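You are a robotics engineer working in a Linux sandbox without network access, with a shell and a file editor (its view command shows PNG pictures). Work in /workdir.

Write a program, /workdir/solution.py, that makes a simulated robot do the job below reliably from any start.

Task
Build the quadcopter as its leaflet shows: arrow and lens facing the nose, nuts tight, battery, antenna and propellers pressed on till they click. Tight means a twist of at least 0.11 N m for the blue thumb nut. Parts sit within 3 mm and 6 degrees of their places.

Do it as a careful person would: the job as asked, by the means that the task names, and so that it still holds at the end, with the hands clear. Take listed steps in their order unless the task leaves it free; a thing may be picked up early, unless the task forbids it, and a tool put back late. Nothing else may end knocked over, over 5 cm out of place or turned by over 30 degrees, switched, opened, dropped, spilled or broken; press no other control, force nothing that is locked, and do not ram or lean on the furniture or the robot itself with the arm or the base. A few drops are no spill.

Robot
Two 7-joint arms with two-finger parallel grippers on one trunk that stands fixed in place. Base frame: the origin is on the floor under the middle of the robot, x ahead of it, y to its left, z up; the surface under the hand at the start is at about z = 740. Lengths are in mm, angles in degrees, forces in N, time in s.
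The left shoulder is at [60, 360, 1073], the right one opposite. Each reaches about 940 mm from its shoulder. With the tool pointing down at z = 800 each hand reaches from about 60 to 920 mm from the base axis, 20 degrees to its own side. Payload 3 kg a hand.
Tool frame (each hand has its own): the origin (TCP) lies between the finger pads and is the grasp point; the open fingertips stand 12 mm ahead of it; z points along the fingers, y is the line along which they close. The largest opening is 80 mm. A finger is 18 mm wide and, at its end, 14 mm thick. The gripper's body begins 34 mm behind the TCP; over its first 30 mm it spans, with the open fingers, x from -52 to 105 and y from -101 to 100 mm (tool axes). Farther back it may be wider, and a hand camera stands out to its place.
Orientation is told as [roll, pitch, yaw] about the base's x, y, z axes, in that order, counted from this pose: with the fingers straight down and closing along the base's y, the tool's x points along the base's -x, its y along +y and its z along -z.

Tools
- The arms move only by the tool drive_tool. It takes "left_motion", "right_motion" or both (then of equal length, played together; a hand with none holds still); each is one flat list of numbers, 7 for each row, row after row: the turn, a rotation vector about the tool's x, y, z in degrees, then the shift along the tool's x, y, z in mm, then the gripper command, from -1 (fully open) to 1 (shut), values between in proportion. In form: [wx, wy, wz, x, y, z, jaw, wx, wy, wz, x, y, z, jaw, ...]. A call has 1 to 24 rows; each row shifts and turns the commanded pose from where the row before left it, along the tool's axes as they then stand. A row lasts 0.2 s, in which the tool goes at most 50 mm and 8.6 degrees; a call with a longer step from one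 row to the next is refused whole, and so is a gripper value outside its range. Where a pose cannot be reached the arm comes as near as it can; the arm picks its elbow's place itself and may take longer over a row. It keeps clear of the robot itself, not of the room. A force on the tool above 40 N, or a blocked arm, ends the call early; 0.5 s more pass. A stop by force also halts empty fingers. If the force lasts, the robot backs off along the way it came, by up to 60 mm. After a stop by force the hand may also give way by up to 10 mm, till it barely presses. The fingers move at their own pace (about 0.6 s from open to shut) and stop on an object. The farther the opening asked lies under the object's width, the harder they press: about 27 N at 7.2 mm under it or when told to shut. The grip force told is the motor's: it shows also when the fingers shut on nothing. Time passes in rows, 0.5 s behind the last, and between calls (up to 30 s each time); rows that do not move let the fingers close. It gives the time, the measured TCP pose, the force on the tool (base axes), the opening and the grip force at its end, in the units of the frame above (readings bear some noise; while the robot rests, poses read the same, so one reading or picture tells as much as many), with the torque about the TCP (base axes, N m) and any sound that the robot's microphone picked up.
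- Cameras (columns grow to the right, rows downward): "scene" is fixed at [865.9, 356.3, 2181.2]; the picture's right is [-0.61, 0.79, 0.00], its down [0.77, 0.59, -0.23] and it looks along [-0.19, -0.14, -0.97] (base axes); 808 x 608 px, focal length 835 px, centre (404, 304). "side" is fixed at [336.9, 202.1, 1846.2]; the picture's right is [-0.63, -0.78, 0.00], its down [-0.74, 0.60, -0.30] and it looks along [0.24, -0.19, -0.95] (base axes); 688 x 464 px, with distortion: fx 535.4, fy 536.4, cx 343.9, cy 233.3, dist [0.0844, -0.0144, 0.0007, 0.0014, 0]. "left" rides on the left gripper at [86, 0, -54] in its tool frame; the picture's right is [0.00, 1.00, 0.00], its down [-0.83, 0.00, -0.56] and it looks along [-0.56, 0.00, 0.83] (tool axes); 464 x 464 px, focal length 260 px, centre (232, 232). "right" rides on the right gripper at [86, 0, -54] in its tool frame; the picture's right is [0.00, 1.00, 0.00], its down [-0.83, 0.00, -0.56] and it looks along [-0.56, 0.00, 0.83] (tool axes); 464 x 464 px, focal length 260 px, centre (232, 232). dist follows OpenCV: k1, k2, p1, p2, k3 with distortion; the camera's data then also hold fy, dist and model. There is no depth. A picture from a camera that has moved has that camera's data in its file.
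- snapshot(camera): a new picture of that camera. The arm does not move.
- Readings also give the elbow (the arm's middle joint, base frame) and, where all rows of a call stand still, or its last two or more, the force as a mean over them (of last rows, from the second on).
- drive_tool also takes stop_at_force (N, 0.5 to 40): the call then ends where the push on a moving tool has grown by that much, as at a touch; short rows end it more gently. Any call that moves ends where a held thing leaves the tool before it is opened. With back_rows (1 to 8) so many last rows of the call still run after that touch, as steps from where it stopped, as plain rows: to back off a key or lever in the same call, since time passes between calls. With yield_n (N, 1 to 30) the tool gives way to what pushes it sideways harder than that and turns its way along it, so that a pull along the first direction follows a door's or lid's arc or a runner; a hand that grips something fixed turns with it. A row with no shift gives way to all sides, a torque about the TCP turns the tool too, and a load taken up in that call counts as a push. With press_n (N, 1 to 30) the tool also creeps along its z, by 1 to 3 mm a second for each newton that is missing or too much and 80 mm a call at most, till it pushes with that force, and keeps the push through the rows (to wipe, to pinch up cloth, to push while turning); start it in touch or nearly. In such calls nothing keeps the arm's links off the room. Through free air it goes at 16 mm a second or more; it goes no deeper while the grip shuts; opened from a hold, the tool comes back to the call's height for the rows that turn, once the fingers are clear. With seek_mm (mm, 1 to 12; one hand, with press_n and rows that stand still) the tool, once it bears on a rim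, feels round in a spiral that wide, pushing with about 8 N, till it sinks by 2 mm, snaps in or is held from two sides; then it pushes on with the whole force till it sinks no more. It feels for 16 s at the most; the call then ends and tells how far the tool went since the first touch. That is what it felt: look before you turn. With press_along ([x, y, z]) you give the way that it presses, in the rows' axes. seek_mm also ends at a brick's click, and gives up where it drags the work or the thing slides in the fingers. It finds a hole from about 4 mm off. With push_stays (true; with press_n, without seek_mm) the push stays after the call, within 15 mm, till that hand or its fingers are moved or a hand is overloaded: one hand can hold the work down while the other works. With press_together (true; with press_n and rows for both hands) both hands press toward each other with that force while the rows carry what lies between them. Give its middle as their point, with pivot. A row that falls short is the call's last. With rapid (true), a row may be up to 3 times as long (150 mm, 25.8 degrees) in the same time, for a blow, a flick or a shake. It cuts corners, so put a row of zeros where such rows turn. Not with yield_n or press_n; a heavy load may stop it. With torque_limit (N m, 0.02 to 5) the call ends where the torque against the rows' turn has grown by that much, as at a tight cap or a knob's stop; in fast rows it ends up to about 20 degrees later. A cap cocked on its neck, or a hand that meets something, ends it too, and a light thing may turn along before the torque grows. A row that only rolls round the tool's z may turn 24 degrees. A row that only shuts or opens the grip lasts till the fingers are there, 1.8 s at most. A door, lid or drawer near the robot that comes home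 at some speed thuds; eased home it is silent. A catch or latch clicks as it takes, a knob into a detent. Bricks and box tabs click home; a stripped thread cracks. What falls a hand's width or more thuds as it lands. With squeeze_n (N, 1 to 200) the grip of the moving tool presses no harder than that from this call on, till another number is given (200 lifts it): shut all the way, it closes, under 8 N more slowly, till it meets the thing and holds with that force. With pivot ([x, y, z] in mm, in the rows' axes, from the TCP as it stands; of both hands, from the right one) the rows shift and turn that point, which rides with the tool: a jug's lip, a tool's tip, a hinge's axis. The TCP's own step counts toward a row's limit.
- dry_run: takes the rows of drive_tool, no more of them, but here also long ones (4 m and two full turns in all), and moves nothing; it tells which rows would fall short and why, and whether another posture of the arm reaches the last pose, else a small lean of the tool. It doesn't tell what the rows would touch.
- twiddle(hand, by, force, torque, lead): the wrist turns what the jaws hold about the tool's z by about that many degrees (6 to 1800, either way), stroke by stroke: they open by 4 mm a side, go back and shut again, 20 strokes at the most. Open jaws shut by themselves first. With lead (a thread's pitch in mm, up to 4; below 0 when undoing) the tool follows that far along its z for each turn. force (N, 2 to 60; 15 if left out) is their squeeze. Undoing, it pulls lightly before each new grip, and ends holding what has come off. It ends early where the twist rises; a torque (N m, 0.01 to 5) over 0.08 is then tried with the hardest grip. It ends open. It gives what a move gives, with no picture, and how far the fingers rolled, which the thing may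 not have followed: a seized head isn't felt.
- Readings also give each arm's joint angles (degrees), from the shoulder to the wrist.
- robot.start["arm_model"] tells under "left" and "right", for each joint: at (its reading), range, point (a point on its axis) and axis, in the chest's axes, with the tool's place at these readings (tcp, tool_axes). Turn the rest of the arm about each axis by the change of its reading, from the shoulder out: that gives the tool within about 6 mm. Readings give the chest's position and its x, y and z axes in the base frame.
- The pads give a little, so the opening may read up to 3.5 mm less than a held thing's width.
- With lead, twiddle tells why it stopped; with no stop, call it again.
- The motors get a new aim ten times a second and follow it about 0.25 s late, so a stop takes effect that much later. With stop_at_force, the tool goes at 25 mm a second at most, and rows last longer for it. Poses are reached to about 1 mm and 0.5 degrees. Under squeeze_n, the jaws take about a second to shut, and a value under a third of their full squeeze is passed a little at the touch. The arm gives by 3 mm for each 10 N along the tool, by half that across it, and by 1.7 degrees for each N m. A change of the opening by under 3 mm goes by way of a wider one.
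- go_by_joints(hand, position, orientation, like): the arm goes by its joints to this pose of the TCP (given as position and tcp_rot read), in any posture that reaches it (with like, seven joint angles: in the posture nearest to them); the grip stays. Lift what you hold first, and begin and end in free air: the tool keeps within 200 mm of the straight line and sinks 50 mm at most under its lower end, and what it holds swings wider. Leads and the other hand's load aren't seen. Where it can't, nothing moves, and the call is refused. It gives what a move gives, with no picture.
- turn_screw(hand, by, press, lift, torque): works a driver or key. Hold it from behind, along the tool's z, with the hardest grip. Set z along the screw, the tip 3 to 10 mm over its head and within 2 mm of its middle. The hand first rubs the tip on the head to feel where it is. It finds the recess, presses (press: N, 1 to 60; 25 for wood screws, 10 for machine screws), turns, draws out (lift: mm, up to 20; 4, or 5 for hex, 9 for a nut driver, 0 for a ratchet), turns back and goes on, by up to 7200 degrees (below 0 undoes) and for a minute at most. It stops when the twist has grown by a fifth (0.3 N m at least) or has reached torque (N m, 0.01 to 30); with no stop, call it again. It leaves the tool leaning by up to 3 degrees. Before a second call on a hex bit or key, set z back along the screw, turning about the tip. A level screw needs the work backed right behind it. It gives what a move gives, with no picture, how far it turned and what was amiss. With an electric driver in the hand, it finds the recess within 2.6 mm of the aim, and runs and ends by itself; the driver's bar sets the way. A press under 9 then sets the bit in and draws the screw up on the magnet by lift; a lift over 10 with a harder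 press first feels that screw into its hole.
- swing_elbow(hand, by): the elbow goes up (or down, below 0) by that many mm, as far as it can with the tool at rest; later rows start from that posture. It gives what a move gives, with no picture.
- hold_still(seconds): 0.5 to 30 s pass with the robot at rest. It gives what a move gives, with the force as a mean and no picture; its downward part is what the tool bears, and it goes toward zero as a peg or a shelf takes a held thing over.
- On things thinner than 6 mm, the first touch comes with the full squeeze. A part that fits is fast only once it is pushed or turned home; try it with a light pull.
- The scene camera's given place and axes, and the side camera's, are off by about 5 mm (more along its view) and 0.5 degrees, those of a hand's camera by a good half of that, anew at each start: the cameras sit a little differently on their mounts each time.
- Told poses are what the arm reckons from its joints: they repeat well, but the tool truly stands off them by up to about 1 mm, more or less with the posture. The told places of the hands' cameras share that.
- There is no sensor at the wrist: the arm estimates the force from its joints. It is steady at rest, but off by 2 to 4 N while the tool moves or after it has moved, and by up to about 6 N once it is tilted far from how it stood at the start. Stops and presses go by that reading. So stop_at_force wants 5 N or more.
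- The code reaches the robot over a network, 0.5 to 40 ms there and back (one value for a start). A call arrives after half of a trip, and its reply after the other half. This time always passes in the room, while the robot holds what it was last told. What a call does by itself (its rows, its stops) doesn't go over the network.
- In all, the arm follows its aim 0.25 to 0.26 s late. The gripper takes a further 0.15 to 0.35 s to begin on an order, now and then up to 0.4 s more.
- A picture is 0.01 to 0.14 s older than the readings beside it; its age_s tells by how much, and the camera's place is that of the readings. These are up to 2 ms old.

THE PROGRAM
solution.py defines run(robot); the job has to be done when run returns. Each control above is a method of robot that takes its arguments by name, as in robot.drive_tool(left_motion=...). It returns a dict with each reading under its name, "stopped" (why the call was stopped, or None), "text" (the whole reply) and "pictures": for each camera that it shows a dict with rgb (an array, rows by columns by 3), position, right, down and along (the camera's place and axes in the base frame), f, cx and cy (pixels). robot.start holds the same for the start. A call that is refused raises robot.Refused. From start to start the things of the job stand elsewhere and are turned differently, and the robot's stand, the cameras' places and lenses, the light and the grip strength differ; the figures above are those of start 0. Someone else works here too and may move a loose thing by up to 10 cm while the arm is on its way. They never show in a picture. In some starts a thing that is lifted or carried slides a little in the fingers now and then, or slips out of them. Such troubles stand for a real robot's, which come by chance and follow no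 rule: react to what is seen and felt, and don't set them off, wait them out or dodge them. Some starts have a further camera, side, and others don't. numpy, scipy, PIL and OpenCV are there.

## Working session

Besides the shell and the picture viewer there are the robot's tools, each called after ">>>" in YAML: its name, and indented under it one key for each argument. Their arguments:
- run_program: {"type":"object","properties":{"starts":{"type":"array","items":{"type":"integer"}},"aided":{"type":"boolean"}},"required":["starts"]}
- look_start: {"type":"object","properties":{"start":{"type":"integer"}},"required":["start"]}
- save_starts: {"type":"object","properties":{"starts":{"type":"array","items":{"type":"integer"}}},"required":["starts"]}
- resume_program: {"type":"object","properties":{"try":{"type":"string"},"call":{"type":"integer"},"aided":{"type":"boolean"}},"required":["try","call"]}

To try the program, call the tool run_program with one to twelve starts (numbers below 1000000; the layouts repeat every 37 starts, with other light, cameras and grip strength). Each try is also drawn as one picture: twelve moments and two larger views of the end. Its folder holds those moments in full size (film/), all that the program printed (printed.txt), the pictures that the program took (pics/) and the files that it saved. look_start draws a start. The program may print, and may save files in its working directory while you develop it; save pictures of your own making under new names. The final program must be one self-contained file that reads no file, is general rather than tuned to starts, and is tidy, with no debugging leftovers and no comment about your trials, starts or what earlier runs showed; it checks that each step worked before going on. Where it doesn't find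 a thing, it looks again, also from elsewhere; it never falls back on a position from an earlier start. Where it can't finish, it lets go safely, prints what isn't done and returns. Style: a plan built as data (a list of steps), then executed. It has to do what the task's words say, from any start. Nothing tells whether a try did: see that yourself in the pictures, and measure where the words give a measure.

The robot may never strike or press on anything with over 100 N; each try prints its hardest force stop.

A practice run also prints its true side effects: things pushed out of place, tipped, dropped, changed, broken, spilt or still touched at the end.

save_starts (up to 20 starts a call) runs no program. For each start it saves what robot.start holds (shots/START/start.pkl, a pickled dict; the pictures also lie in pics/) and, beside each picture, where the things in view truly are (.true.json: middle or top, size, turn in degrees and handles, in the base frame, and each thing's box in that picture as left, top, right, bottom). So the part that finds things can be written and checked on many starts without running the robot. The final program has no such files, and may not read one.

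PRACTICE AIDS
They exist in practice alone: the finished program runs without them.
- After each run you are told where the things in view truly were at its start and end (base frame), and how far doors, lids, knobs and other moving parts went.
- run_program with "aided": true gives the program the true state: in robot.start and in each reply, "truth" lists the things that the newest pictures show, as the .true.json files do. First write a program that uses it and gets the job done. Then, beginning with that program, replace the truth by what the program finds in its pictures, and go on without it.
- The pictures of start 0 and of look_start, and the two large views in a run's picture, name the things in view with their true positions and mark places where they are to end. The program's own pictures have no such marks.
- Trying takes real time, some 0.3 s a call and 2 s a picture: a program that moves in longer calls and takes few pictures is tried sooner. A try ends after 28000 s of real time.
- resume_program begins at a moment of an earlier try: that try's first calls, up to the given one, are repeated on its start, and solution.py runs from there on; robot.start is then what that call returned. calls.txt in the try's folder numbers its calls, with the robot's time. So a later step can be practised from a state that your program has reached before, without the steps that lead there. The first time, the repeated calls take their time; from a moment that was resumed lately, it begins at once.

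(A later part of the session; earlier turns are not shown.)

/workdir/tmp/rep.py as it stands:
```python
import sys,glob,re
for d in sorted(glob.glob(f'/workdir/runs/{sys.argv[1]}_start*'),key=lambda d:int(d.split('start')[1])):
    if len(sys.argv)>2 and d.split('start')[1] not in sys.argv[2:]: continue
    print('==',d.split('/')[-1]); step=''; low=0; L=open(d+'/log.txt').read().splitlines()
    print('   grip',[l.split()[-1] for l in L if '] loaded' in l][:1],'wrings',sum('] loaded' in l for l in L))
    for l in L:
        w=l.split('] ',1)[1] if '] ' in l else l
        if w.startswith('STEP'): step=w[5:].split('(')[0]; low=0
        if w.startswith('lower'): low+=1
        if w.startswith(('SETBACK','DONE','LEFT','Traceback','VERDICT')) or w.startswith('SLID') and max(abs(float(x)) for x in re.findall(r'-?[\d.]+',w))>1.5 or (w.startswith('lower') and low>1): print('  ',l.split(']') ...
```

>>> run_program:
  starts: [1,2,3,4,5,7]
  aided: true

```text
start 1: the program ran to its end; ended at 1317 s after 928 calls; force stops 0; side effects: none; picture: runs/033_start1/film.png
truly, at the start (base frame, mm): carbon frame middle [719.0, 160.0, 766.0], turned -70.0 degrees; red motor arm middle [779.0, 279.0, 760.0], turned -19.0 degrees; silver motor arm middle [588.0, 396.0, 760.0], turned 9.0 degrees; red motor arm middle [583.0, 453.0, 760.0], turned -2.0 degrees; silver motor arm middle [568.0, 280.0, 760.0], turned -90.0 degrees; green power board middle [735.0, 402.0, 748.0], turned 19.0 degrees; blue flight controller middle [842.0, 460.0, 744.0], turned -119.0 degrees; white camera middle [745.0, -186.0, 754.0], turned 150.0 degrees; green canopy middle [737.0, 537.0, 750.0], turned -106.0 degrees; orange propeller middle [616.0, -78.0, 745.0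], turned -74.0 degrees; green propeller middle [685.0, 53.0, 745.0], turned 91.0 degrees; orange propeller middle [898.0, -267.0, 745.0], turned 58.0 degrees; green propeller middle [604.0, -15.0, 745.0], turned -90.0 degrees; blue thumb nut middle [802.0, 34.0, 746.0], turned -177.0 degrees; blue thumb nut middle [670.0, -202.0, 746.0], turned 147.0 degrees; yellow banded battery middle [774.0, -98.0, 753.0], turned 110.0 degrees
truly, at the end (base frame, mm): carbon frame middle [449.0, -152.0, 766.0], turned -79.0 degrees; red motor arm middle [388.0, -111.0, 760.0], turned 148.0 degrees; silver motor arm middle [410.0, -214.0, 760.0], turned -122.0 degrees; red motor arm middle [513.0, -192.0, 760.0], turned -33.0 degrees; silver motor arm middle [492.0, -90.0, 760.0], turned 56.0 degrees; green power board middle [450.0, -151.0, 760.0], turned -79.0 degrees; blue flight controller middle [450.0, -151.0, 764.0], turned -79.0 degrees; white camera middle [377.0, -166.0, 758.0], turned -79.0 degrees; green canopy middle [450.0, -151.0, 770.0], turned 101.0 degrees; orange propeller middle [350.0, -87.0, 777.0], turned 148.0 degrees; green propeller middle [685.0, 53.0, 745.0], turned 91.0 degrees; orange propeller middle [898.0, -267.0, 745.0], turned 58.0 degrees; green propeller middle [640.0, -39.0, 745.0], turned -120.0 degrees; blue thumb nut middle [494.0, -143.0, 781.0], turned 28.0 degrees; blue thumb nut middle [407.0, -160.0, 781.0], turned 73.0 degrees; yellow banded battery middle [450.0, -151.0, 788.0], turned 101.0 degrees
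Setback: the silver arm is not where it was
Setback: no good grasp for the green propeller
Setback: no good grasp for the green propeller
Setback: no good grasp for the green propeller
Setback: no good grasp for the green propeller
Setback: no good grasp for the green propeller
Setback: no good grasp for the green propeller
Setback: no good grasp for the green propeller
LEFT ['front left propeller']
VERDICT ['orange prop:[-200.4  131.7    0. ] 0 tilt 0', 'green prop:[256.1 212.1 -32. ] 0 tilt 0', 'green prop:[121.9  13.1 -32. ] 0 tilt 0', 'antenna:unseen']

start 2: the program ran to its end; ended at 876 s after 575 calls; force stops 0; side effects: none; picture: runs/033_start2/film.png
truly, at the start (base frame, mm): carbon frame middle [664.0, -32.0, 766.0], turned -168.0 degrees; red motor arm middle [706.0, 441.0, 760.0], turned -178.0 degrees; silver motor arm middle [461.0, 152.0, 760.0], turned 139.0 degrees; red motor arm middle [518.0, 386.0, 760.0], turned -19.0 degrees; silver motor arm middle [644.0, 304.0, 760.0], turned 1.0 degrees; green power board middle [590.0, 119.0, 748.0], turned 82.0 degrees; blue flight controller middle [492.0, 243.0, 744.0], turned -172.0 degrees; white camera middle [485.0, -20.0, 754.0], turned -48.0 degrees; green canopy middle [844.0, 347.0, 750.0], turned 137.0 degrees; orange propeller middle [517.0, 49.0, 745.0], turned 89.0 degrees; green propeller middle [638.0, -190.0, 745.0], turned 73.0 degrees; orange propeller middle [498.0, -125.0, 745.0], turned 115.0 degrees; green propeller middle [565.0, -318.0, 745.0], turned -38.0 degrees; blue thumb nut middle [460.0, -366.0, 746.0], turned 142.0 degrees; blue thumb nut middle [666.0, -259.0, 746.0], turned -101.0 degrees; yellow banded battery middle [785.0, -299.0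, 753.0], turned 34.0 degrees
truly, at the end (base frame, mm): carbon frame middle [341.0, -139.0, 766.0], turned 175.0 degrees; red motor arm middle [284.0, -189.0, 760.0], turned -139.0 degrees; silver motor arm middle [292.0, -85.0, 760.0], turned 132.0 degrees; red motor arm middle [397.0, -92.0, 760.0], turned 42.0 degrees; silver motor arm middle [388.0, -198.0, 760.0], turned -51.0 degrees; green power board middle [341.0, -141.0, 760.0], turned -5.0 degrees; blue flight controller middle [341.0, -141.0, 764.0], turned 175.0 degrees; white camera middle [348.0, -66.0, 758.0], turned 175.0 degrees; green canopy middle [341.0, -141.0, 770.0], turned 175.0 degrees; orange propeller middle [250.0, -219.0, 777.0], turned 41.0 degrees; green propeller middle [261.0, -51.0, 777.0], turned 132.0 degrees; orange propeller middle [431.0, -62.0, 777.0], turned -138.0 degrees; green propeller middle [417.0, -234.0, 777.0], turned -51.0 degrees; blue thumb nut middle [345.0, -97.0, 781.0], turned 153.0 degrees; blue thumb nut middle [337.0, -185.0, 781.0], turned 89.0 degrees; yellow banded battery middle [341.0, -141.0, 788.0], turned -5.0 degrees
DONE []
VERDICT ['antenna:unseen']

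start 3: the program ran to its end; ended at 1087 s after 771 calls; force stops 0; side effects: none; picture: runs/033_start3/film.png
truly, at the start (base frame, mm): carbon frame middle [658.0, -29.0, 766.0], turned 167.0 degrees; red motor arm middle [579.0, 191.0, 760.0], turned -102.0 degrees; silver motor arm middle [364.0, 62.0, 760.0], turned 66.0 degrees; red motor arm middle [432.0, 304.0, 760.0], turned -85.0 degrees; silver motor arm middle [509.0, 74.0, 760.0], turned -176.0 degrees; green power board middle [784.0, 353.0, 748.0], turned -113.0 degrees; blue flight controller middle [578.0, 336.0, 744.0], turned 118.0 degrees; white camera middle [780.0, -343.0, 754.0], turned -30.0 degrees; green canopy middle [668.0, 189.0, 750.0], turned -18.0 degrees; orange propeller middle [528.0, -253.0, 745.0], turned -116.0 degrees; green propeller middle [554.0, -105.0, 745.0], turned 15.0 degrees; orange propeller middle [478.0, -144.0, 745.0], turned -154.0 degrees; green propeller middle [812.0, -273.0, 745.0], turned -109.0 degrees; blue thumb nut middle [662.0, -183.0, 746.0], turned -148.0 degrees; blue thumb nut middle [742.0, -401.0, 746.0], turned -160.0 degrees; yellow banded battery middle [417.0, -322.0, 753.0], turned -107.0 degrees
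truly, at the end (base frame, mm): carbon frame middle [364.0, 70.0, 766.0], turned 175.0 degrees; red motor arm middle [421.0, 116.0, 760.0], turned 41.0 degrees; silver motor arm middle [411.0, 10.0, 760.0], turned -52.0 degrees; red motor arm middle [307.0, 20.0, 760.0], turned -139.0 degrees; silver motor arm middle [316.0, 124.0, 760.0], turned 132.0 degrees; green power board middle [365.0, 68.0, 760.0], turned 175.0 degrees; blue flight controller middle [365.0, 68.0, 764.0], turned 175.0 degrees; white camera middle [371.0, 143.0, 758.0], turned 175.0 degrees; green canopy middle [365.0, 68.0, 770.0], turned -5.0 degrees; orange propeller middle [273.0, -10.0, 777.0], turned 40.0 degrees; green propeller middle [285.0, 158.0, 777.0], turned -48.0 degrees; orange propeller middle [455.0, 147.0, 777.0], turned -139.0 degrees; green propeller middle [501.0, -145.0, 748.0], turned 171.0 degrees; blue thumb nut middle [368.0, 112.0, 781.0], turned -155.0 degrees; blue thumb nut middle [360.0, 24.0, 781.0], turned 65.0 degrees; yellow banded battery middle [365.0, 68.0, 788.0], turned -5.0 degrees
solution.py:1236: RuntimeWarning: Mean of empty slice.
  note('sight', part.kind.name, offset_of(inv(part.T) @ T), support, last.mean())
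  ret = ret.dtype.type(ret / rcount)
Setback: the frame is not where it was
Setback: the silver arm is not where it was
Setback: the green propeller did not stay where it was laid
Setback: no green propeller is to be seen
Setback: no green propeller is to be seen
Setback: no green propeller is to be seen
Setback: no green propeller is to be seen
Setback: no green propeller is to be seen
Setback: no green propeller is to be seen
LEFT ['rear right propeller']
VERDICT ['green prop:[  60.  -121.1  -29. ] 0 tilt 90', 'antenna:unseen']

start 4: the program ran to its end; ended at 487 s after 313 calls; force stops 2, the hardest at 40 N; side effects: none; picture: runs/033_start4/film.png
truly, at the start (base frame, mm): carbon frame middle [591.0, -10.0, 766.0], turned 118.0 degrees; red motor arm middle [698.0, 148.0, 760.0], turned 51.0 degrees; silver motor arm middle [604.0, 253.0, 760.0], turned -3.0 degrees; red motor arm middle [733.0, 294.0, 760.0], turned 69.0 degrees; silver motor arm middle [934.0, 278.0, 760.0], turned -134.0 degrees; green power board middle [841.0, 16.0, 748.0], turned -119.0 degrees; blue flight controller middle [829.0, 116.0, 744.0], turned 8.0 degrees; white camera middle [645.0, -215.0, 754.0], turned 154.0 degrees; green canopy middle [861.0, 403.0, 750.0], turned -93.0 degrees; orange propeller middle [844.0, -487.0, 745.0], turned -84.0 degrees; green propeller middle [816.0, -177.0, 745.0], turned 116.0 degrees; orange propeller middle [640.0, -355.0, 745.0], turned -72.0 degrees; green propeller middle [702.0, -454.0, 745.0], turned -86.0 degrees; blue thumb nut middle [808.0, -282.0, 746.0], turned 61.0 degrees; blue thumb nut middle [723.0, -192.0, 746.0], turned -89.0 degrees; yellow banded battery middle [611.0, -138.0, 753.0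], turned 4.0 degrees
truly, at the end (base frame, mm): carbon frame middle [548.0, 41.0, 766.0], turned -150.0 degrees; red motor arm middle [568.0, 111.0, 760.0], turned 75.0 degrees; silver motor arm middle [477.0, 59.0, 760.0], turned 165.0 degrees; red motor arm middle [530.0, -32.0, 760.0], turned -105.0 degrees; silver motor arm middle [621.0, 21.0, 760.0], turned -15.0 degrees; green power board middle [549.0, 40.0, 761.0], turned -150.0 degrees; blue flight controller middle [548.0, 40.0, 764.0], turned -150.0 degrees; white camera middle [511.0, 104.0, 758.0], turned -150.0 degrees; green canopy middle [920.0, 425.0, 750.0], turned -105.0 degrees; orange propeller middle [844.0, -487.0, 745.0], turned -84.0 degrees; green propeller middle [816.0, -177.0, 745.0], turned 116.0 degrees; orange propeller middle [640.0, -355.0, 745.0], turned -72.0 degrees; green propeller middle [702.0, -454.0, 745.0], turned -86.0 degrees; blue thumb nut middle [808.0, -282.0, 746.0], turned 61.0 degrees; blue thumb nut middle [723.0, -192.0, 746.0], turned -89.0 degrees; yellow banded battery middle [611.0, -138.0, 753.0], turned 4.0 degrees
Setback: the fingers missed the canopy
Setback: the canopy is not where it was
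Setback: the fingers missed the canopy
Setback: the canopy is not where it was
Setback: a finger came down on something beside the canopy
Setback: the fingers missed the canopy
Setback: the canopy is not where it was
LEFT ['canopy']
VERDICT ['canopy:[371.  385.7 -20. ] 45 tilt 0', 'orange prop:[  59.9 -510.2  -32. ] 0 tilt 0', 'orange prop:[ 122.1 -278.4  -32. ] 0 tilt 0', 'green prop:[ 382.9 -247.3  -32. ] -0 tilt 0', 'green prop:[ 151.1 -185.2  -32. ] 0 tilt 0', 'nut:[ 196.  -269.4  -35. ] 0 tilt 0', 'nut:[ 152.  -193.2  -35. ] 0 tilt 0', 'battery:[  62.  -177.3  -35. ] -26 tilt 0', 'antenna:unseen']

start 5: the program ran to its end; ended at 1034 s after 689 calls; force stops 0; side effects: none; picture: runs/033_start5/film.png
truly, at the start (base frame, mm): carbon frame middle [489.0, -16.0, 766.0], turned -60.0 degrees; red motor arm middle [812.0, 444.0, 760.0], turned -153.0 degrees; silver motor arm middle [627.0, 191.0, 760.0], turned 148.0 degrees; red motor arm middle [754.0, 207.0, 760.0], turned 107.0 degrees; silver motor arm middle [923.0, 310.0, 760.0], turned -131.0 degrees; green power board middle [719.0, -11.0, 748.0], turned -79.0 degrees; blue flight controller middle [519.0, 316.0, 744.0], turned 178.0 degrees; white camera middle [630.0, -4.0, 754.0], turned 93.0 degrees; green canopy middle [749.0, 321.0, 750.0], turned -99.0 degrees; orange propeller middle [781.0, -164.0, 745.0], turned 180.0 degrees; green propeller middle [667.0, -165.0, 745.0], turned -94.0 degrees; orange propeller middle [605.0, -273.0, 745.0], turned -98.0 degrees; green propeller middle [557.0, -354.0, 745.0], turned -108.0 degrees; blue thumb nut middle [857.0, -349.0, 746.0], turned 132.0 degrees; blue thumb nut middle [747.0, -372.0, 746.0], turned 45.0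 degrees; yellow banded battery middle [497.0, -192.0, 753.0], turned 16.0 degrees
truly, at the end (base frame, mm): carbon frame middle [437.0, 0.0, 766.0], turned -84.0 degrees; red motor arm middle [498.0, -46.0, 760.0], turned -38.0 degrees; silver motor arm middle [394.0, -59.0, 760.0], turned -127.0 degrees; red motor arm middle [381.0, 46.0, 760.0], turned 142.0 degrees; silver motor arm middle [485.0, 58.0, 760.0], turned 52.0 degrees; green power board middle [439.0, 1.0, 760.0], turned -84.0 degrees; blue flight controller middle [439.0, 1.0, 764.0], turned -84.0 degrees; white camera middle [365.0, -8.0, 758.0], turned -84.0 degrees; green canopy middle [439.0, 1.0, 770.0], turned 96.0 degrees; orange propeller middle [534.0, -73.0, 777.0], turned 143.0 degrees; green propeller middle [366.0, -95.0, 777.0], turned 53.0 degrees; orange propeller middle [345.0, 74.0, 777.0], turned -39.0 degrees; green propeller middle [513.0, 94.0, 777.0], turned 52.0 degrees; blue thumb nut middle [483.0, 5.0, 781.0], turned 20.0 degrees; blue thumb nut middle [396.0, -5.0, 781.0], turned 7.0 degrees; yellow banded battery middle [440.0, 1.0, 788.0], turned -84.0 degrees
DONE []
VERDICT ['antenna:unseen']

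start 7: the program ran to its end; ended at 1065 s after 689 calls; force stops 1, the hardest at 40 N; side effects: none; picture: runs/033_start7/film.png
truly, at the start (base frame, mm): carbon frame middle [572.0, -148.0, 766.0], turned -114.0 degrees; red motor arm middle [546.0, 93.0, 760.0], turned -30.0 degrees; silver motor arm middle [550.0, 228.0, 760.0], turned -37.0 degrees; red motor arm middle [711.0, 193.0, 760.0], turned 98.0 degrees; silver motor arm middle [455.0, -18.0, 760.0], turned -177.0 degrees; green power board middle [688.0, 13.0, 748.0], turned 173.0 degrees; blue flight controller middle [689.0, 373.0, 744.0], turned 178.0 degrees; white camera middle [568.0, -515.0, 754.0], turned 3.0 degrees; green canopy middle [897.0, 198.0, 750.0], turned -45.0 degrees; orange propeller middle [733.0, -319.0, 745.0], turned 150.0 degrees; green propeller middle [727.0, -175.0, 745.0], turned -172.0 degrees; orange propeller middle [560.0, -258.0, 745.0], turned -88.0 degrees; green propeller middle [657.0, -537.0, 745.0], turned 86.0 degrees; blue thumb nut middle [426.0, -275.0, 746.0], turned 159.0 degrees; blue thumb nut middle [640.0, -377.0, 746.0], turned 94.0 degrees; yellow banded battery middle [848.0, -467.0, 753.0], turned 74.0 degrees
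truly, at the end (base frame, mm): carbon frame middle [344.0, -18.0, 766.0], turned 170.0 degrees; red motor arm middle [404.0, 24.0, 760.0], turned 37.0 degrees; silver motor arm middle [387.0, -81.0, 760.0], turned -55.0 degrees; red motor arm middle [284.0, -64.0, 760.0], turned -143.0 degrees; silver motor arm middle [300.0, 40.0, 760.0], turned 127.0 degrees; green power board middle [344.0, -20.0, 760.0], turned 170.0 degrees; blue flight controller middle [345.0, -21.0, 764.0], turned 170.0 degrees; white camera middle [357.0, 54.0, 758.0], turned 170.0 degrees; green canopy middle [344.0, -21.0, 770.0], turned 170.0 degrees; orange propeller middle [247.0, -91.0, 777.0], turned -143.0 degrees; green propeller middle [273.0, 76.0, 777.0], turned 126.0 degrees; orange propeller middle [441.0, 51.0, 777.0], turned 37.0 degrees; green propeller middle [413.0, -118.0, 777.0], turned 126.0 degrees; blue thumb nut middle [352.0, 23.0, 781.0], turned 85.0 degrees; blue thumb nut middle [336.0, -63.0, 781.0], turned -27.0 degrees; yellow banded battery middle [344.0, -21.0, 788.0], turned 170.0 degrees
Setback: the fingers missed the canopy
Setback: the canopy is not where it was
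Setback: the canopy did not stay where it was laid
DONE []
VERDICT ['antenna:unseen']
```

```bash
cd /workdir; python tmp/rep.py 033
```

```text
== 033_start1
   grip ['39.60'] wrings 6
   [87 145s] lay front left arm  | SETBACK the silver arm is not where it was
   [175 274s] lay power board  | lower [ 0.33 -0.89 -0.03 -0.28 0.3 -0.17] [ 0.6 -0.9 5.9] False []
   [230 354s] lay camera  | lower [ 0.37 -0.42 -0.09 0. 0.02 0.27] [-0.4 -1. 2. ] True []
   [620 966s] click front left propeller  | SETBACK no good grasp for the green propeller
   [671 1024s] click front left propeller  | SETBACK no good grasp for the green propeller
   [722 1082s] click front left propeller  | SETBACK no good grasp for the green propeller
   [773 1141s] click front left propeller  | SETBACK no good grasp for the green propeller
   [824 1198s] click front left propeller  | SETBACK no good grasp for the green propeller
   [875 1255s] click front left propeller  | SETBACK no good grasp for the green propeller
   [926 1312s] click front left propeller  | SETBACK no good grasp for the green propeller
   [927 1317s] withdraw  | LEFT ['front left propeller']
   [928 1317s] withdraw  | VERDICT ['orange prop:[-200.4 131.7 0. ] 0 tilt 0', 'green prop:[256.1 212.1 -32. ] 0 tilt 0', 'green prop:[121.9 13.1 -32. ] 0 tilt 0', 'antenna:unse
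== 033_start2
   grip ['39.10'] wrings 6
   [67 109s] lay front right arm  | SLID [-0.52 0.03 0.64 -0.07 1.87 -0.22]
   [207 307s] lay camera  | SLID [-0.66 0.02 3.05 0.19 0.86 -0.26]
   [213 315s] lay camera  | SLID [ 0.58 0.01 -1.06 -0.15 -3.16 0.01]
   [474 738s] click antenna  | lower [-0.06 -0.03 0.95 -0.38 0.14 -0.01] [-1.7 0.5 0.2] True ['heard: snap']
   [574 876s] withdraw  | DONE []
   [575 876s] withdraw  | VERDICT ['antenna:unseen']
== 033_start3
   grip ['24.50'] wrings 6
   [64 99s] lay_out frame  | SETBACK the frame is not where it was
   [137 210s] lay front left arm  | SETBACK the silver arm is not where it was
   [213 312s] lay power board  | SLID [-0.57 -0.04 5.46 -0.21 0.44 0.17]
   [618 948s] click rear right propeller  | SETBACK the green propeller did not stay where it was laid
   [643 966s] click rear right propeller  | SETBACK no green propeller is to be seen
   [668 988s] click rear right propeller  | SETBACK no green propeller is to be seen
   [693 1010s] click rear right propeller  | SETBACK no green propeller is to be seen
   [718 1033s] click rear right propeller  | SETBACK no green propeller is to be seen
   [743 1055s] click rear right propeller  | SETBACK no green propeller is to be seen
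   [768 1076s] click rear right propeller  | SETBACK no green propeller is to be seen
   [770 1087s] withdraw  | LEFT ['rear right propeller']
   [771 1087s] withdraw  | VERDICT ['green prop:[ 60. -121.1 -29. ] 0 tilt 90', 'antenna:unseen']
== 033_start4
   grip [] wrings 0
   [271 405s] lay canopy  | SETBACK the fingers missed the canopy
   [275 412s] lay canopy  | SETBACK the canopy is not where it was
   [285 432s] lay canopy  | SETBACK the fingers missed the canopy
   [290 443s] lay canopy  | SETBACK the canopy is not where it was
   [297 456s] lay canopy  | SETBACK a finger came down on something beside the canopy
   [306 470s] lay canopy  | SETBACK the fingers missed the canopy
   [311 483s] lay canopy  | SETBACK the canopy is not where it was
   [312 487s] withdraw  | LEFT ['canopy']
   [313 487s] withdraw  | VERDICT ['canopy:[371. 385.7 -20. ] 45 tilt 0', 'orange prop:[ 59.9 -510.2 -32. ] 0 tilt 0', 'orange prop:[ 122.1 -278.4 -32. ] 0 tilt 0', 'green prop
== 033_start5
   grip ['27.10'] wrings 6
   [213 314s] lay power board  | lower [ 0.23 0.81 0.33 0.03 -0.11 0.05] [-1.9 -0.6 4.9] False []
   [261 381s] lay camera  | SLID [ 0.49 0. -1.36 0.04 -3.9 -0.01]
   [264 383s] lay camera  | SLID [-0.28 -0.01 1.62 -0.14 0.93 0.05]
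   [266 385s] lay camera  | SLID [-0.31 0. 0.02 -0.06 1.92 0.03]
   [270 393s] lay camera  | lower [-0.07 0.05 0.7 0.1 0.1 0.16] [-0.9 -0.6 6.9] False []
   [271 393s] lay camera  | SLID [ 0.67 0. -0.48 0.1 -3.89 -0.23]
   [388 591s] screw rear nut  | SLID [ 0.91 -0.14 -0.08 -0.85 -2.66 0.29]
   [688 1034s] withdraw  | DONE []
   [689 1034s] withdraw  | VERDICT ['antenna:unseen']
== 033_start7
   grip ['39.10'] wrings 6
   [114 190s] lay front left arm  | lower [ 0.02 -0.03 -0.07 -0.05 0.07 0.06] [0.4 0.6 3.9] False []
   [262 402s] lay canopy  | SETBACK the fingers missed the canopy
   [266 406s] lay canopy  | SETBACK the canopy is not where it was
   [287 442s] lay canopy  | SETBACK the canopy did not stay where it was laid
   [688 1065s] withdraw  | DONE []
   [689 1065s] withdraw  | VERDICT ['antenna:unseen']
```

```bash
cd /workdir; grep -A22 "STEP click front left prop" runs/033_start1/log.txt | cut -c1-190; echo; grep -A22 "STEP click rear right prop" runs/033_start3/log.txt | cut -c1-190
```

```text
[568 902s] STEP click front left propeller (cpu 69 wall 1555)
[568 902s] fetch green propeller [605.32 -14.62] (33.73 0.51 right)
[568 902s] shift green propeller right [-0. 0. 13.8 0. -0. 0. ] 0.00 0.51
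[570 906s] sight green propeller [-1.22 -0. 0.73 -0. -0.07 -0.2 ] 0.94 0.94
[572 907s] sight green propeller [-0.15 -0.1 0.35 -0. 0.01 0.05] 0.92 0.90
[574 911s] down [-0.17 0.22 -0.32 -0.41 -0.04 0.06] [-1.2 0.4 2.5] None
[575 912s] shut 15.10 15.80 [-1.4 0.3 2.7]
[576 912s] held [-0.13 0.11 0.4 0.17 -0.01 -0.06] 0.84 [ 0.31 0.16 13.61 0.24 -0.02 -0. ]
[577 913s] place green propeller (2.03 [640. -40. 740. 0. 0. -30.] [640.34 -40.02 753.61 0.22 -0.08 -30. ]) 1
[579 916s] load [-0.03 -0.03 0.03 -0.01 0.01 0.01] 0.84 0.09 455
[585 924s] sight green propeller [ 0.29 0.03 0.82 -0. -0.1 0.06] 0.95 0.95
[585 924s] fetch green propeller [640.43 -40.08] (33.73 0.51 right)
[585 924s] shift green propeller right [ 0. -0. 13.8 0. -0. 180. ] 0.00 0.51
[588 930s] sight green propeller [ 0.54 0.33 -0.06 0. 0.19 0. ] 0.95 0.95
[590 932s] sight green propeller [ 0.13 -0.01 0.15 0.01 0.06 0.01] 0.93 0.91
[592 935s] down [ 0.06 -0.68 -0.19 0.09 0.05 0.07] [-0.5 0.7 2.4] None
[593 937s] shut 15.10 15.80 [-0.5 -0.1 2.4]
[594 937s] held [0.15 0.84 0.93 0.2 0.05 0.15] 0.80 [ -0.09 -0.11 13.06 -0.15 0.17 179.78]
[595 938s] place green propeller (1.65 [640. -40. 740. 0. 0. -30.] [639.86 -40.05 753.06 -0.08 0.18 149.78]) 1
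[597 940s] load [-0.01 -0. -0. -0.01 0.01 -0.01] 0.90 0.03 451
[603 948s] sight green propeller [-0.25 0.07 0.84 0.01 0.11 -0.07] 0.94 0.94
[603 948s] fetch green propeller [639.88 -39.51] (33.73 0.51 right)
[603 948s] shift green propeller right [ 0. -0. 13.8 0. -0. 180. ] 0.00 0.51

[594 906s] STEP click rear right propeller (cpu 98 wall 1645)
[594 906s] fetch green propeller [ 812.02 -270.74] (837.09 835.78 right)
[594 906s] shift green propeller right [ 4.47 2.21 17.1 -11.68 36.88 16.75] 0.00 15.04
[596 914s] sight green propeller [-1.58 2.39 0.85 -0.01 0.05 0.16] 0.97 0.97
[598 915s] sight green propeller [ 0.22 0.04 0.34 -0.01 -0.06 0. ] 0.97 0.97
[600 919s] down [-0.28 -0.25 0.06 0.08 0.1 -0.02] [ 1.7 2.6 -1.4] None
[601 920s] shut 14.70 17 [ 1.9 2.7 -1.4]
[602 920s] held [-0.25 -0.67 -0.37 -3.06 0.34 -0.14] 0.88 [ 4.78 1.73 17.52 -8.87 35.64 17.81]
[603 921s] place green propeller (3.49 [580. -60. 740. 0. 0. 150.] [575. -59.11 757.52 -53.27 0.95 160.42]) 81
[605 925s] load [ 0.02 -0.01 -0.05 -0.14 0.24 -0.05] 0.90 0.21 405
[611 933s] sight green propeller [ 0.51 -0.54 0. -0. -0. -0.4 ] 0.01 0.01
[614 939s] search green propeller True 1 [(0.14, array([667., 43.])), (0.14, array([691., 17.]))]
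[614 939s] search green propeller True 3 [(0.14, array([671., 11.])), (0.14, array([691., 17.]))]
[616 943s] search green propeller True 1 [(0.08, array([576., 20.])), (0.06, array([667., 43.]))]
[616 943s] search green propeller True 3 [(0.06, array([691., 17.])), (0.05, array([688., 50.]))]
[618 948s] search green propeller True 1 [(0.04, array([667., 43.])), (0.03, array([671., 13.]))]
[618 948s] search green propeller True 3 [(0.03, array([691., 17.])), (0.03, array([688., 50.]))]
[618 948s] SETBACK the green propeller did not stay where it was laid
[643 966s] search green propeller True 1 [(0.27, array([272., 161.])), (0.07, array([ 530., -578.]))]
[643 966s] search green propeller True 3 [(0.27, array([272., 161.])), (0.08, array([ 847., -659.]))]
[643 966s] SETBACK no green propeller is to be seen
[668 988s] search green propeller True 1 [(0.08, array([242., 131.]))]
[668 988s] search green propeller True 3 [(0.1, array([237., 126.]))]
```

```bash
cd /workdir && grep -A60 "STEP lay canopy" runs/033_start4/log.txt | grep -v "\] drone"| cut -c1-290; echo; grep -A34 "STEP lay canopy" runs/033_start7/log.txt | cut -c1-290
```

```text
[261 383s] STEP lay canopy (cpu 54 wall 552)
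[261 383s] fetch canopy [859.37 403.6 ] None
[261 383s] shift canopy left [ 0.97 2.72 34.94 -21.17 -10.27 -90.1 ] 0.00 13.70
[264 394s] sight canopy [-1.36 -1.18 -0.01 -0.01 -0.03 0.02] 0.90 0.89
[266 396s] sight canopy [-0.07 0.03 0.03 -0.08 -0.02 0.01] 0.85 0.81
[268 399s] down [ 0.36 -0.48 -1.1 0.12 0.31 0.12] [ 2. -0.2 2.5] None
[269 401s] shut 0.00 65 [ 0.3 -2.1 1.8]
[271 405s] SETBACK the fingers missed the canopy
[271 405s] fetch canopy [860.86 404.67] None
[271 405s] shift canopy left [ 0.97 2.72 34.94 -21.17 -10.27 -90.1 ] 0.00 17.29
[273 407s] sight canopy [ 1.65 -0.2 -0.01 0.09 0.06 -3.66] 0.26 0.26
[275 412s] search canopy True 1 [(0.8, array([894., 401.]))]
[275 412s] SETBACK the canopy is not where it was
[275 412s] fetch canopy [893.6 401.26] None
[275 412s] shift canopy left [ 50.37 3.65 17.44 -18.28 42.24 31.14] 30.00 735.90
[278 422s] sight canopy [-1.59 -0.68 0.77 -0.01 0.1 0.11] 0.82 0.82
[280 423s] sight canopy [ 0.56 0.12 -0.23 0.01 -0.14 -0.02] 0.80 0.92
[282 427s] down [ 0.55 0.28 -2.18 -0.36 0.1 -0.28] [-2.5 -0.7 1.2] None
[283 429s] shut 0.00 26 [-0.9 1.7 -1.3]
[285 432s] SETBACK the fingers missed the canopy
[285 432s] fetch canopy [894.67 401.73] None
[285 432s] shift canopy left [ 50.37 3.65 17.44 -18.28 42.24 31.14] 30.00 777.79
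[287 435s] sight canopy [-1.14 -1.65 -0.48 -0. 0.05 0.7 ] 0.04 0.04
[290 443s] search canopy True 1 [(0.72, array([907., 413.]))]
[290 443s] SETBACK the canopy is not where it was
[290 443s] fetch canopy [907.46 412.55] None
[290 443s] shift canopy left [ 50.37 3.65 17.44 -18.28 42.24 31.14] 30.00 1566.63
[293 453s] sight canopy [-1.56 -1.08 0.5 0.01 0.07 -0.08] 0.82 0.82
[295 454s] sight canopy [ 0.03 0.27 0.12 0. -0. -0.01] 0.83 0.83
[296 455s] down [ -0.09 -0.32 -71.78 0.25 -0.16 -0.08] [-1.5 -0.2 -1.3] stopped in row 2 (left hand): the force on the tool changed by as much as was asked; the commanded pose now lies on the row's line, as far along as the tool got
[297 456s] SETBACK a finger came down on something beside the canopy
[297 456s] fetch canopy [909.09 413.1 ] None
[297 456s] shift canopy left [ 50.37 3.65 17.44 -18.28 42.24 31.14] 30.00 1587.95
[299 460s] sight canopy [-0.06 -0.18 -0.12 -0.01 0.01 0.04] 0.82 0.83
[301 461s] sight canopy [ 0.25 0.06 0.19 0.01 -0.04 0.03] 0.87 0.91
[303 465s] down [ 0.85 -0.11 -1.99 -0.15 -0.11 0.09] [-0.8 0.3 -0.7] stopped in row 5 (left hand): the force on the tool changed by as much as was asked; the commanded pose now lies on the row's line, as far along as the tool got
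[304 467s] shut 0.00 26 [ 0. -1.2 -1.4]
[306 470s] SETBACK the fingers missed the canopy
[306 470s] fetch canopy [908.93 413.25] None
[306 470s] shift canopy left [ 50.37 3.65 17.44 -18.28 42.24 31.14] 30.00 1589.68
[308 474s] sight canopy [-0.98 0.11 -0.65 -0.01 -0.02 6.91] 0.03 0.03
[311 483s] search canopy True 1 [(0.77, array([919., 426.])), (0.16, array([934., 423.]))]
[311 483s] SETBACK the canopy is not where it was
[311 483s] SAVED canopy
[311 483s] STEP withdraw (cpu 65 wall 655)
[312 487s] SAVED end
[312 487s] LEFT ['canopy']
[313 487s] VERDICT ['canopy:[371. 385.7 -20. ] 45 tilt 0', 'orange prop:[ 59.9 -510.2 -32. ] 0 tilt 0', 'orange prop:[ 122.1 -278.4 -32. ] 0 tilt 0', 'green prop:[ 382.9 -247.3 -32. ] -0 tilt 0', 'green prop:[ 151.1 -185.2 -32. ] 0 tilt 0', 'nut:[ 196. -269.4 -35. ] 0 tilt 0', 'nut:[ 152. 

[252 383s] STEP lay canopy (cpu 55 wall 548)
[252 383s] fetch canopy [897.6 198.41] None
[252 383s] shift canopy left [ -0.97 3.97 34.43 -18.04 -28.72 -85.82] 0.00 12.98
[255 392s] sight canopy [-0.25 -0.25 -0.08 -0.09 0.02 -0.05] 0.95 0.94
[257 393s] sight canopy [-0.06 0.1 0.16 -0.07 -0.01 0.02] 0.91 0.88
[259 397s] down [-0.99 0.28 -0.91 0.26 -0.06 0.1 ] [ 2. -0.8 2.3] None
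[260 398s] shut 0.00 65 [1.5 1.1 1.9]
[262 402s] SETBACK the fingers missed the canopy
[262 402s] fetch canopy [897.49 198.09] None
[262 402s] shift canopy left [ -0.97 3.97 34.43 -18.04 -28.72 -85.82] 0.00 15.86
[264 404s] sight canopy [ 2.74 0.81 -0.01 0.13 -0.01 -2.01] 0.28 0.28
[266 406s] search canopy True 1 [(0.84, array([924., 224.])), (0.06, array([947., 275.]))]
[266 406s] SETBACK the canopy is not where it was
[266 406s] fetch canopy [924.09 224.47] None
[266 406s] shift canopy left [ -4.37 3.65 18.21 -54.96 23.78 137.21] -30.00 23.14
[269 415s] sight canopy [ 0.16 0.26 -0.04 0.01 0.01 0.07] 0.90 0.90
[271 416s] sight canopy [-0.14 -0.09 0.38 -0.02 0.04 -0.13] 0.91 0.93
[273 420s] down [ 0.81 -0.36 -1.72 0.02 0.26 -0.14] [-0.3 -0.3 1. ] stopped in row 5 (left hand): the force on the tool changed by as much as was asked; the commanded pose now lies on the row's line, as far along as the tool got
[274 421s] shut 43.50 44 [ 0.6 -1.2 0.6]
[275 421s] held [ 5.58 -4.09 -0.01 -0.65 0.16 -33.04] 0.39 [ -12.97 0.91 20.79 69.31 -7.43 -165.93]
[276 423s] place canopy (3.84 [560. 100. 740. 0. 0. 0.] [ 547.03 100.91 760.79 69.31 -7.43 -165.93]) 47
[278 428s] load [-0.01 0.01 -0.15 0.11 0.26 -0.06] 0.97 0.19 288
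[284 435s] sight canopy [ 0.71 0.06 -0.13 0. -0.01 -0.12] 0.39 0.39
[287 442s] search canopy True 1 [(0.87, array([567., 100.]))]
[287 442s] SETBACK the canopy did not stay where it was laid
[287 442s] fetch canopy [566.72 99.57] (1.41 0.48 left)
[289 444s] sight canopy [-0.12 0.18 -0.11 0.01 -0.03 0.04] 0.86 0.86
[291 446s] sight canopy [-0.01 0.07 -0.03 0.01 -0.08 -0.02] 0.77 0.71
[293 449s] down [-0.24 -0.62 -0.45 0.12 -0.09 -0.23] [ 0.5 -0.3 1.1] None
[294 451s] shut 43.50 44 [ 0.2 -0.2 1.9]
[295 451s] held [-0.16 -0.67 0.36 0.02 -0.13 0.22] 0.60 [ 0.33 0.06 14.39 -0.14 -0.06 0.01]
[298 456s] load [ 0.03 -0.01 -0.02 -0.15 -0.06 -0.02] 0.64 0.16 468
[298 456s] drone [ 0.02 -0.26 -0.04 -0.03 0.19 -0.06] 0.78 [ 0.79 0.87 0.82 0.75 0.71 0.63 -1. 0.74]
[300 458s] load [ 0.02 -0.02 -0.01 -0.22 -0.02 -0.03] 0.61 0.18 468
[300 458s] drone [ 0.01 -0.02 0.03 -0.03 -0.05 0.03] 0.77 [ 0.78 0.86 0.78 0.75 0.73 0.59 -1. 0.74]
```

```bash
cd /workdir; ls; wc -l src/*.py exp/*.py
```

```text
build.py
dev.py
exp
pics
runs
shots
solution.py
src
start0
tmp
   153 src/a_geometry.py
   102 src/b_parts.py
   234 src/c_vision.py
   194 src/d_search.py
   145 src/e_hand.py
   133 src/f_kit.py
    94 src/g_bench.py
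   390 src/h_moves.py
   276 src/i_job.py
    68 exp/dev.py
    15 exp/dev0.py
    76 exp/e1.py
    17 exp/e2.py
    20 exp/e3.py
    12 exp/e4.py
    14 exp/e5.py
    19 exp/e6.py
    16 exp/e7.py
    26 exp/e8.py
    35 exp/e9.py
  2039 total
```

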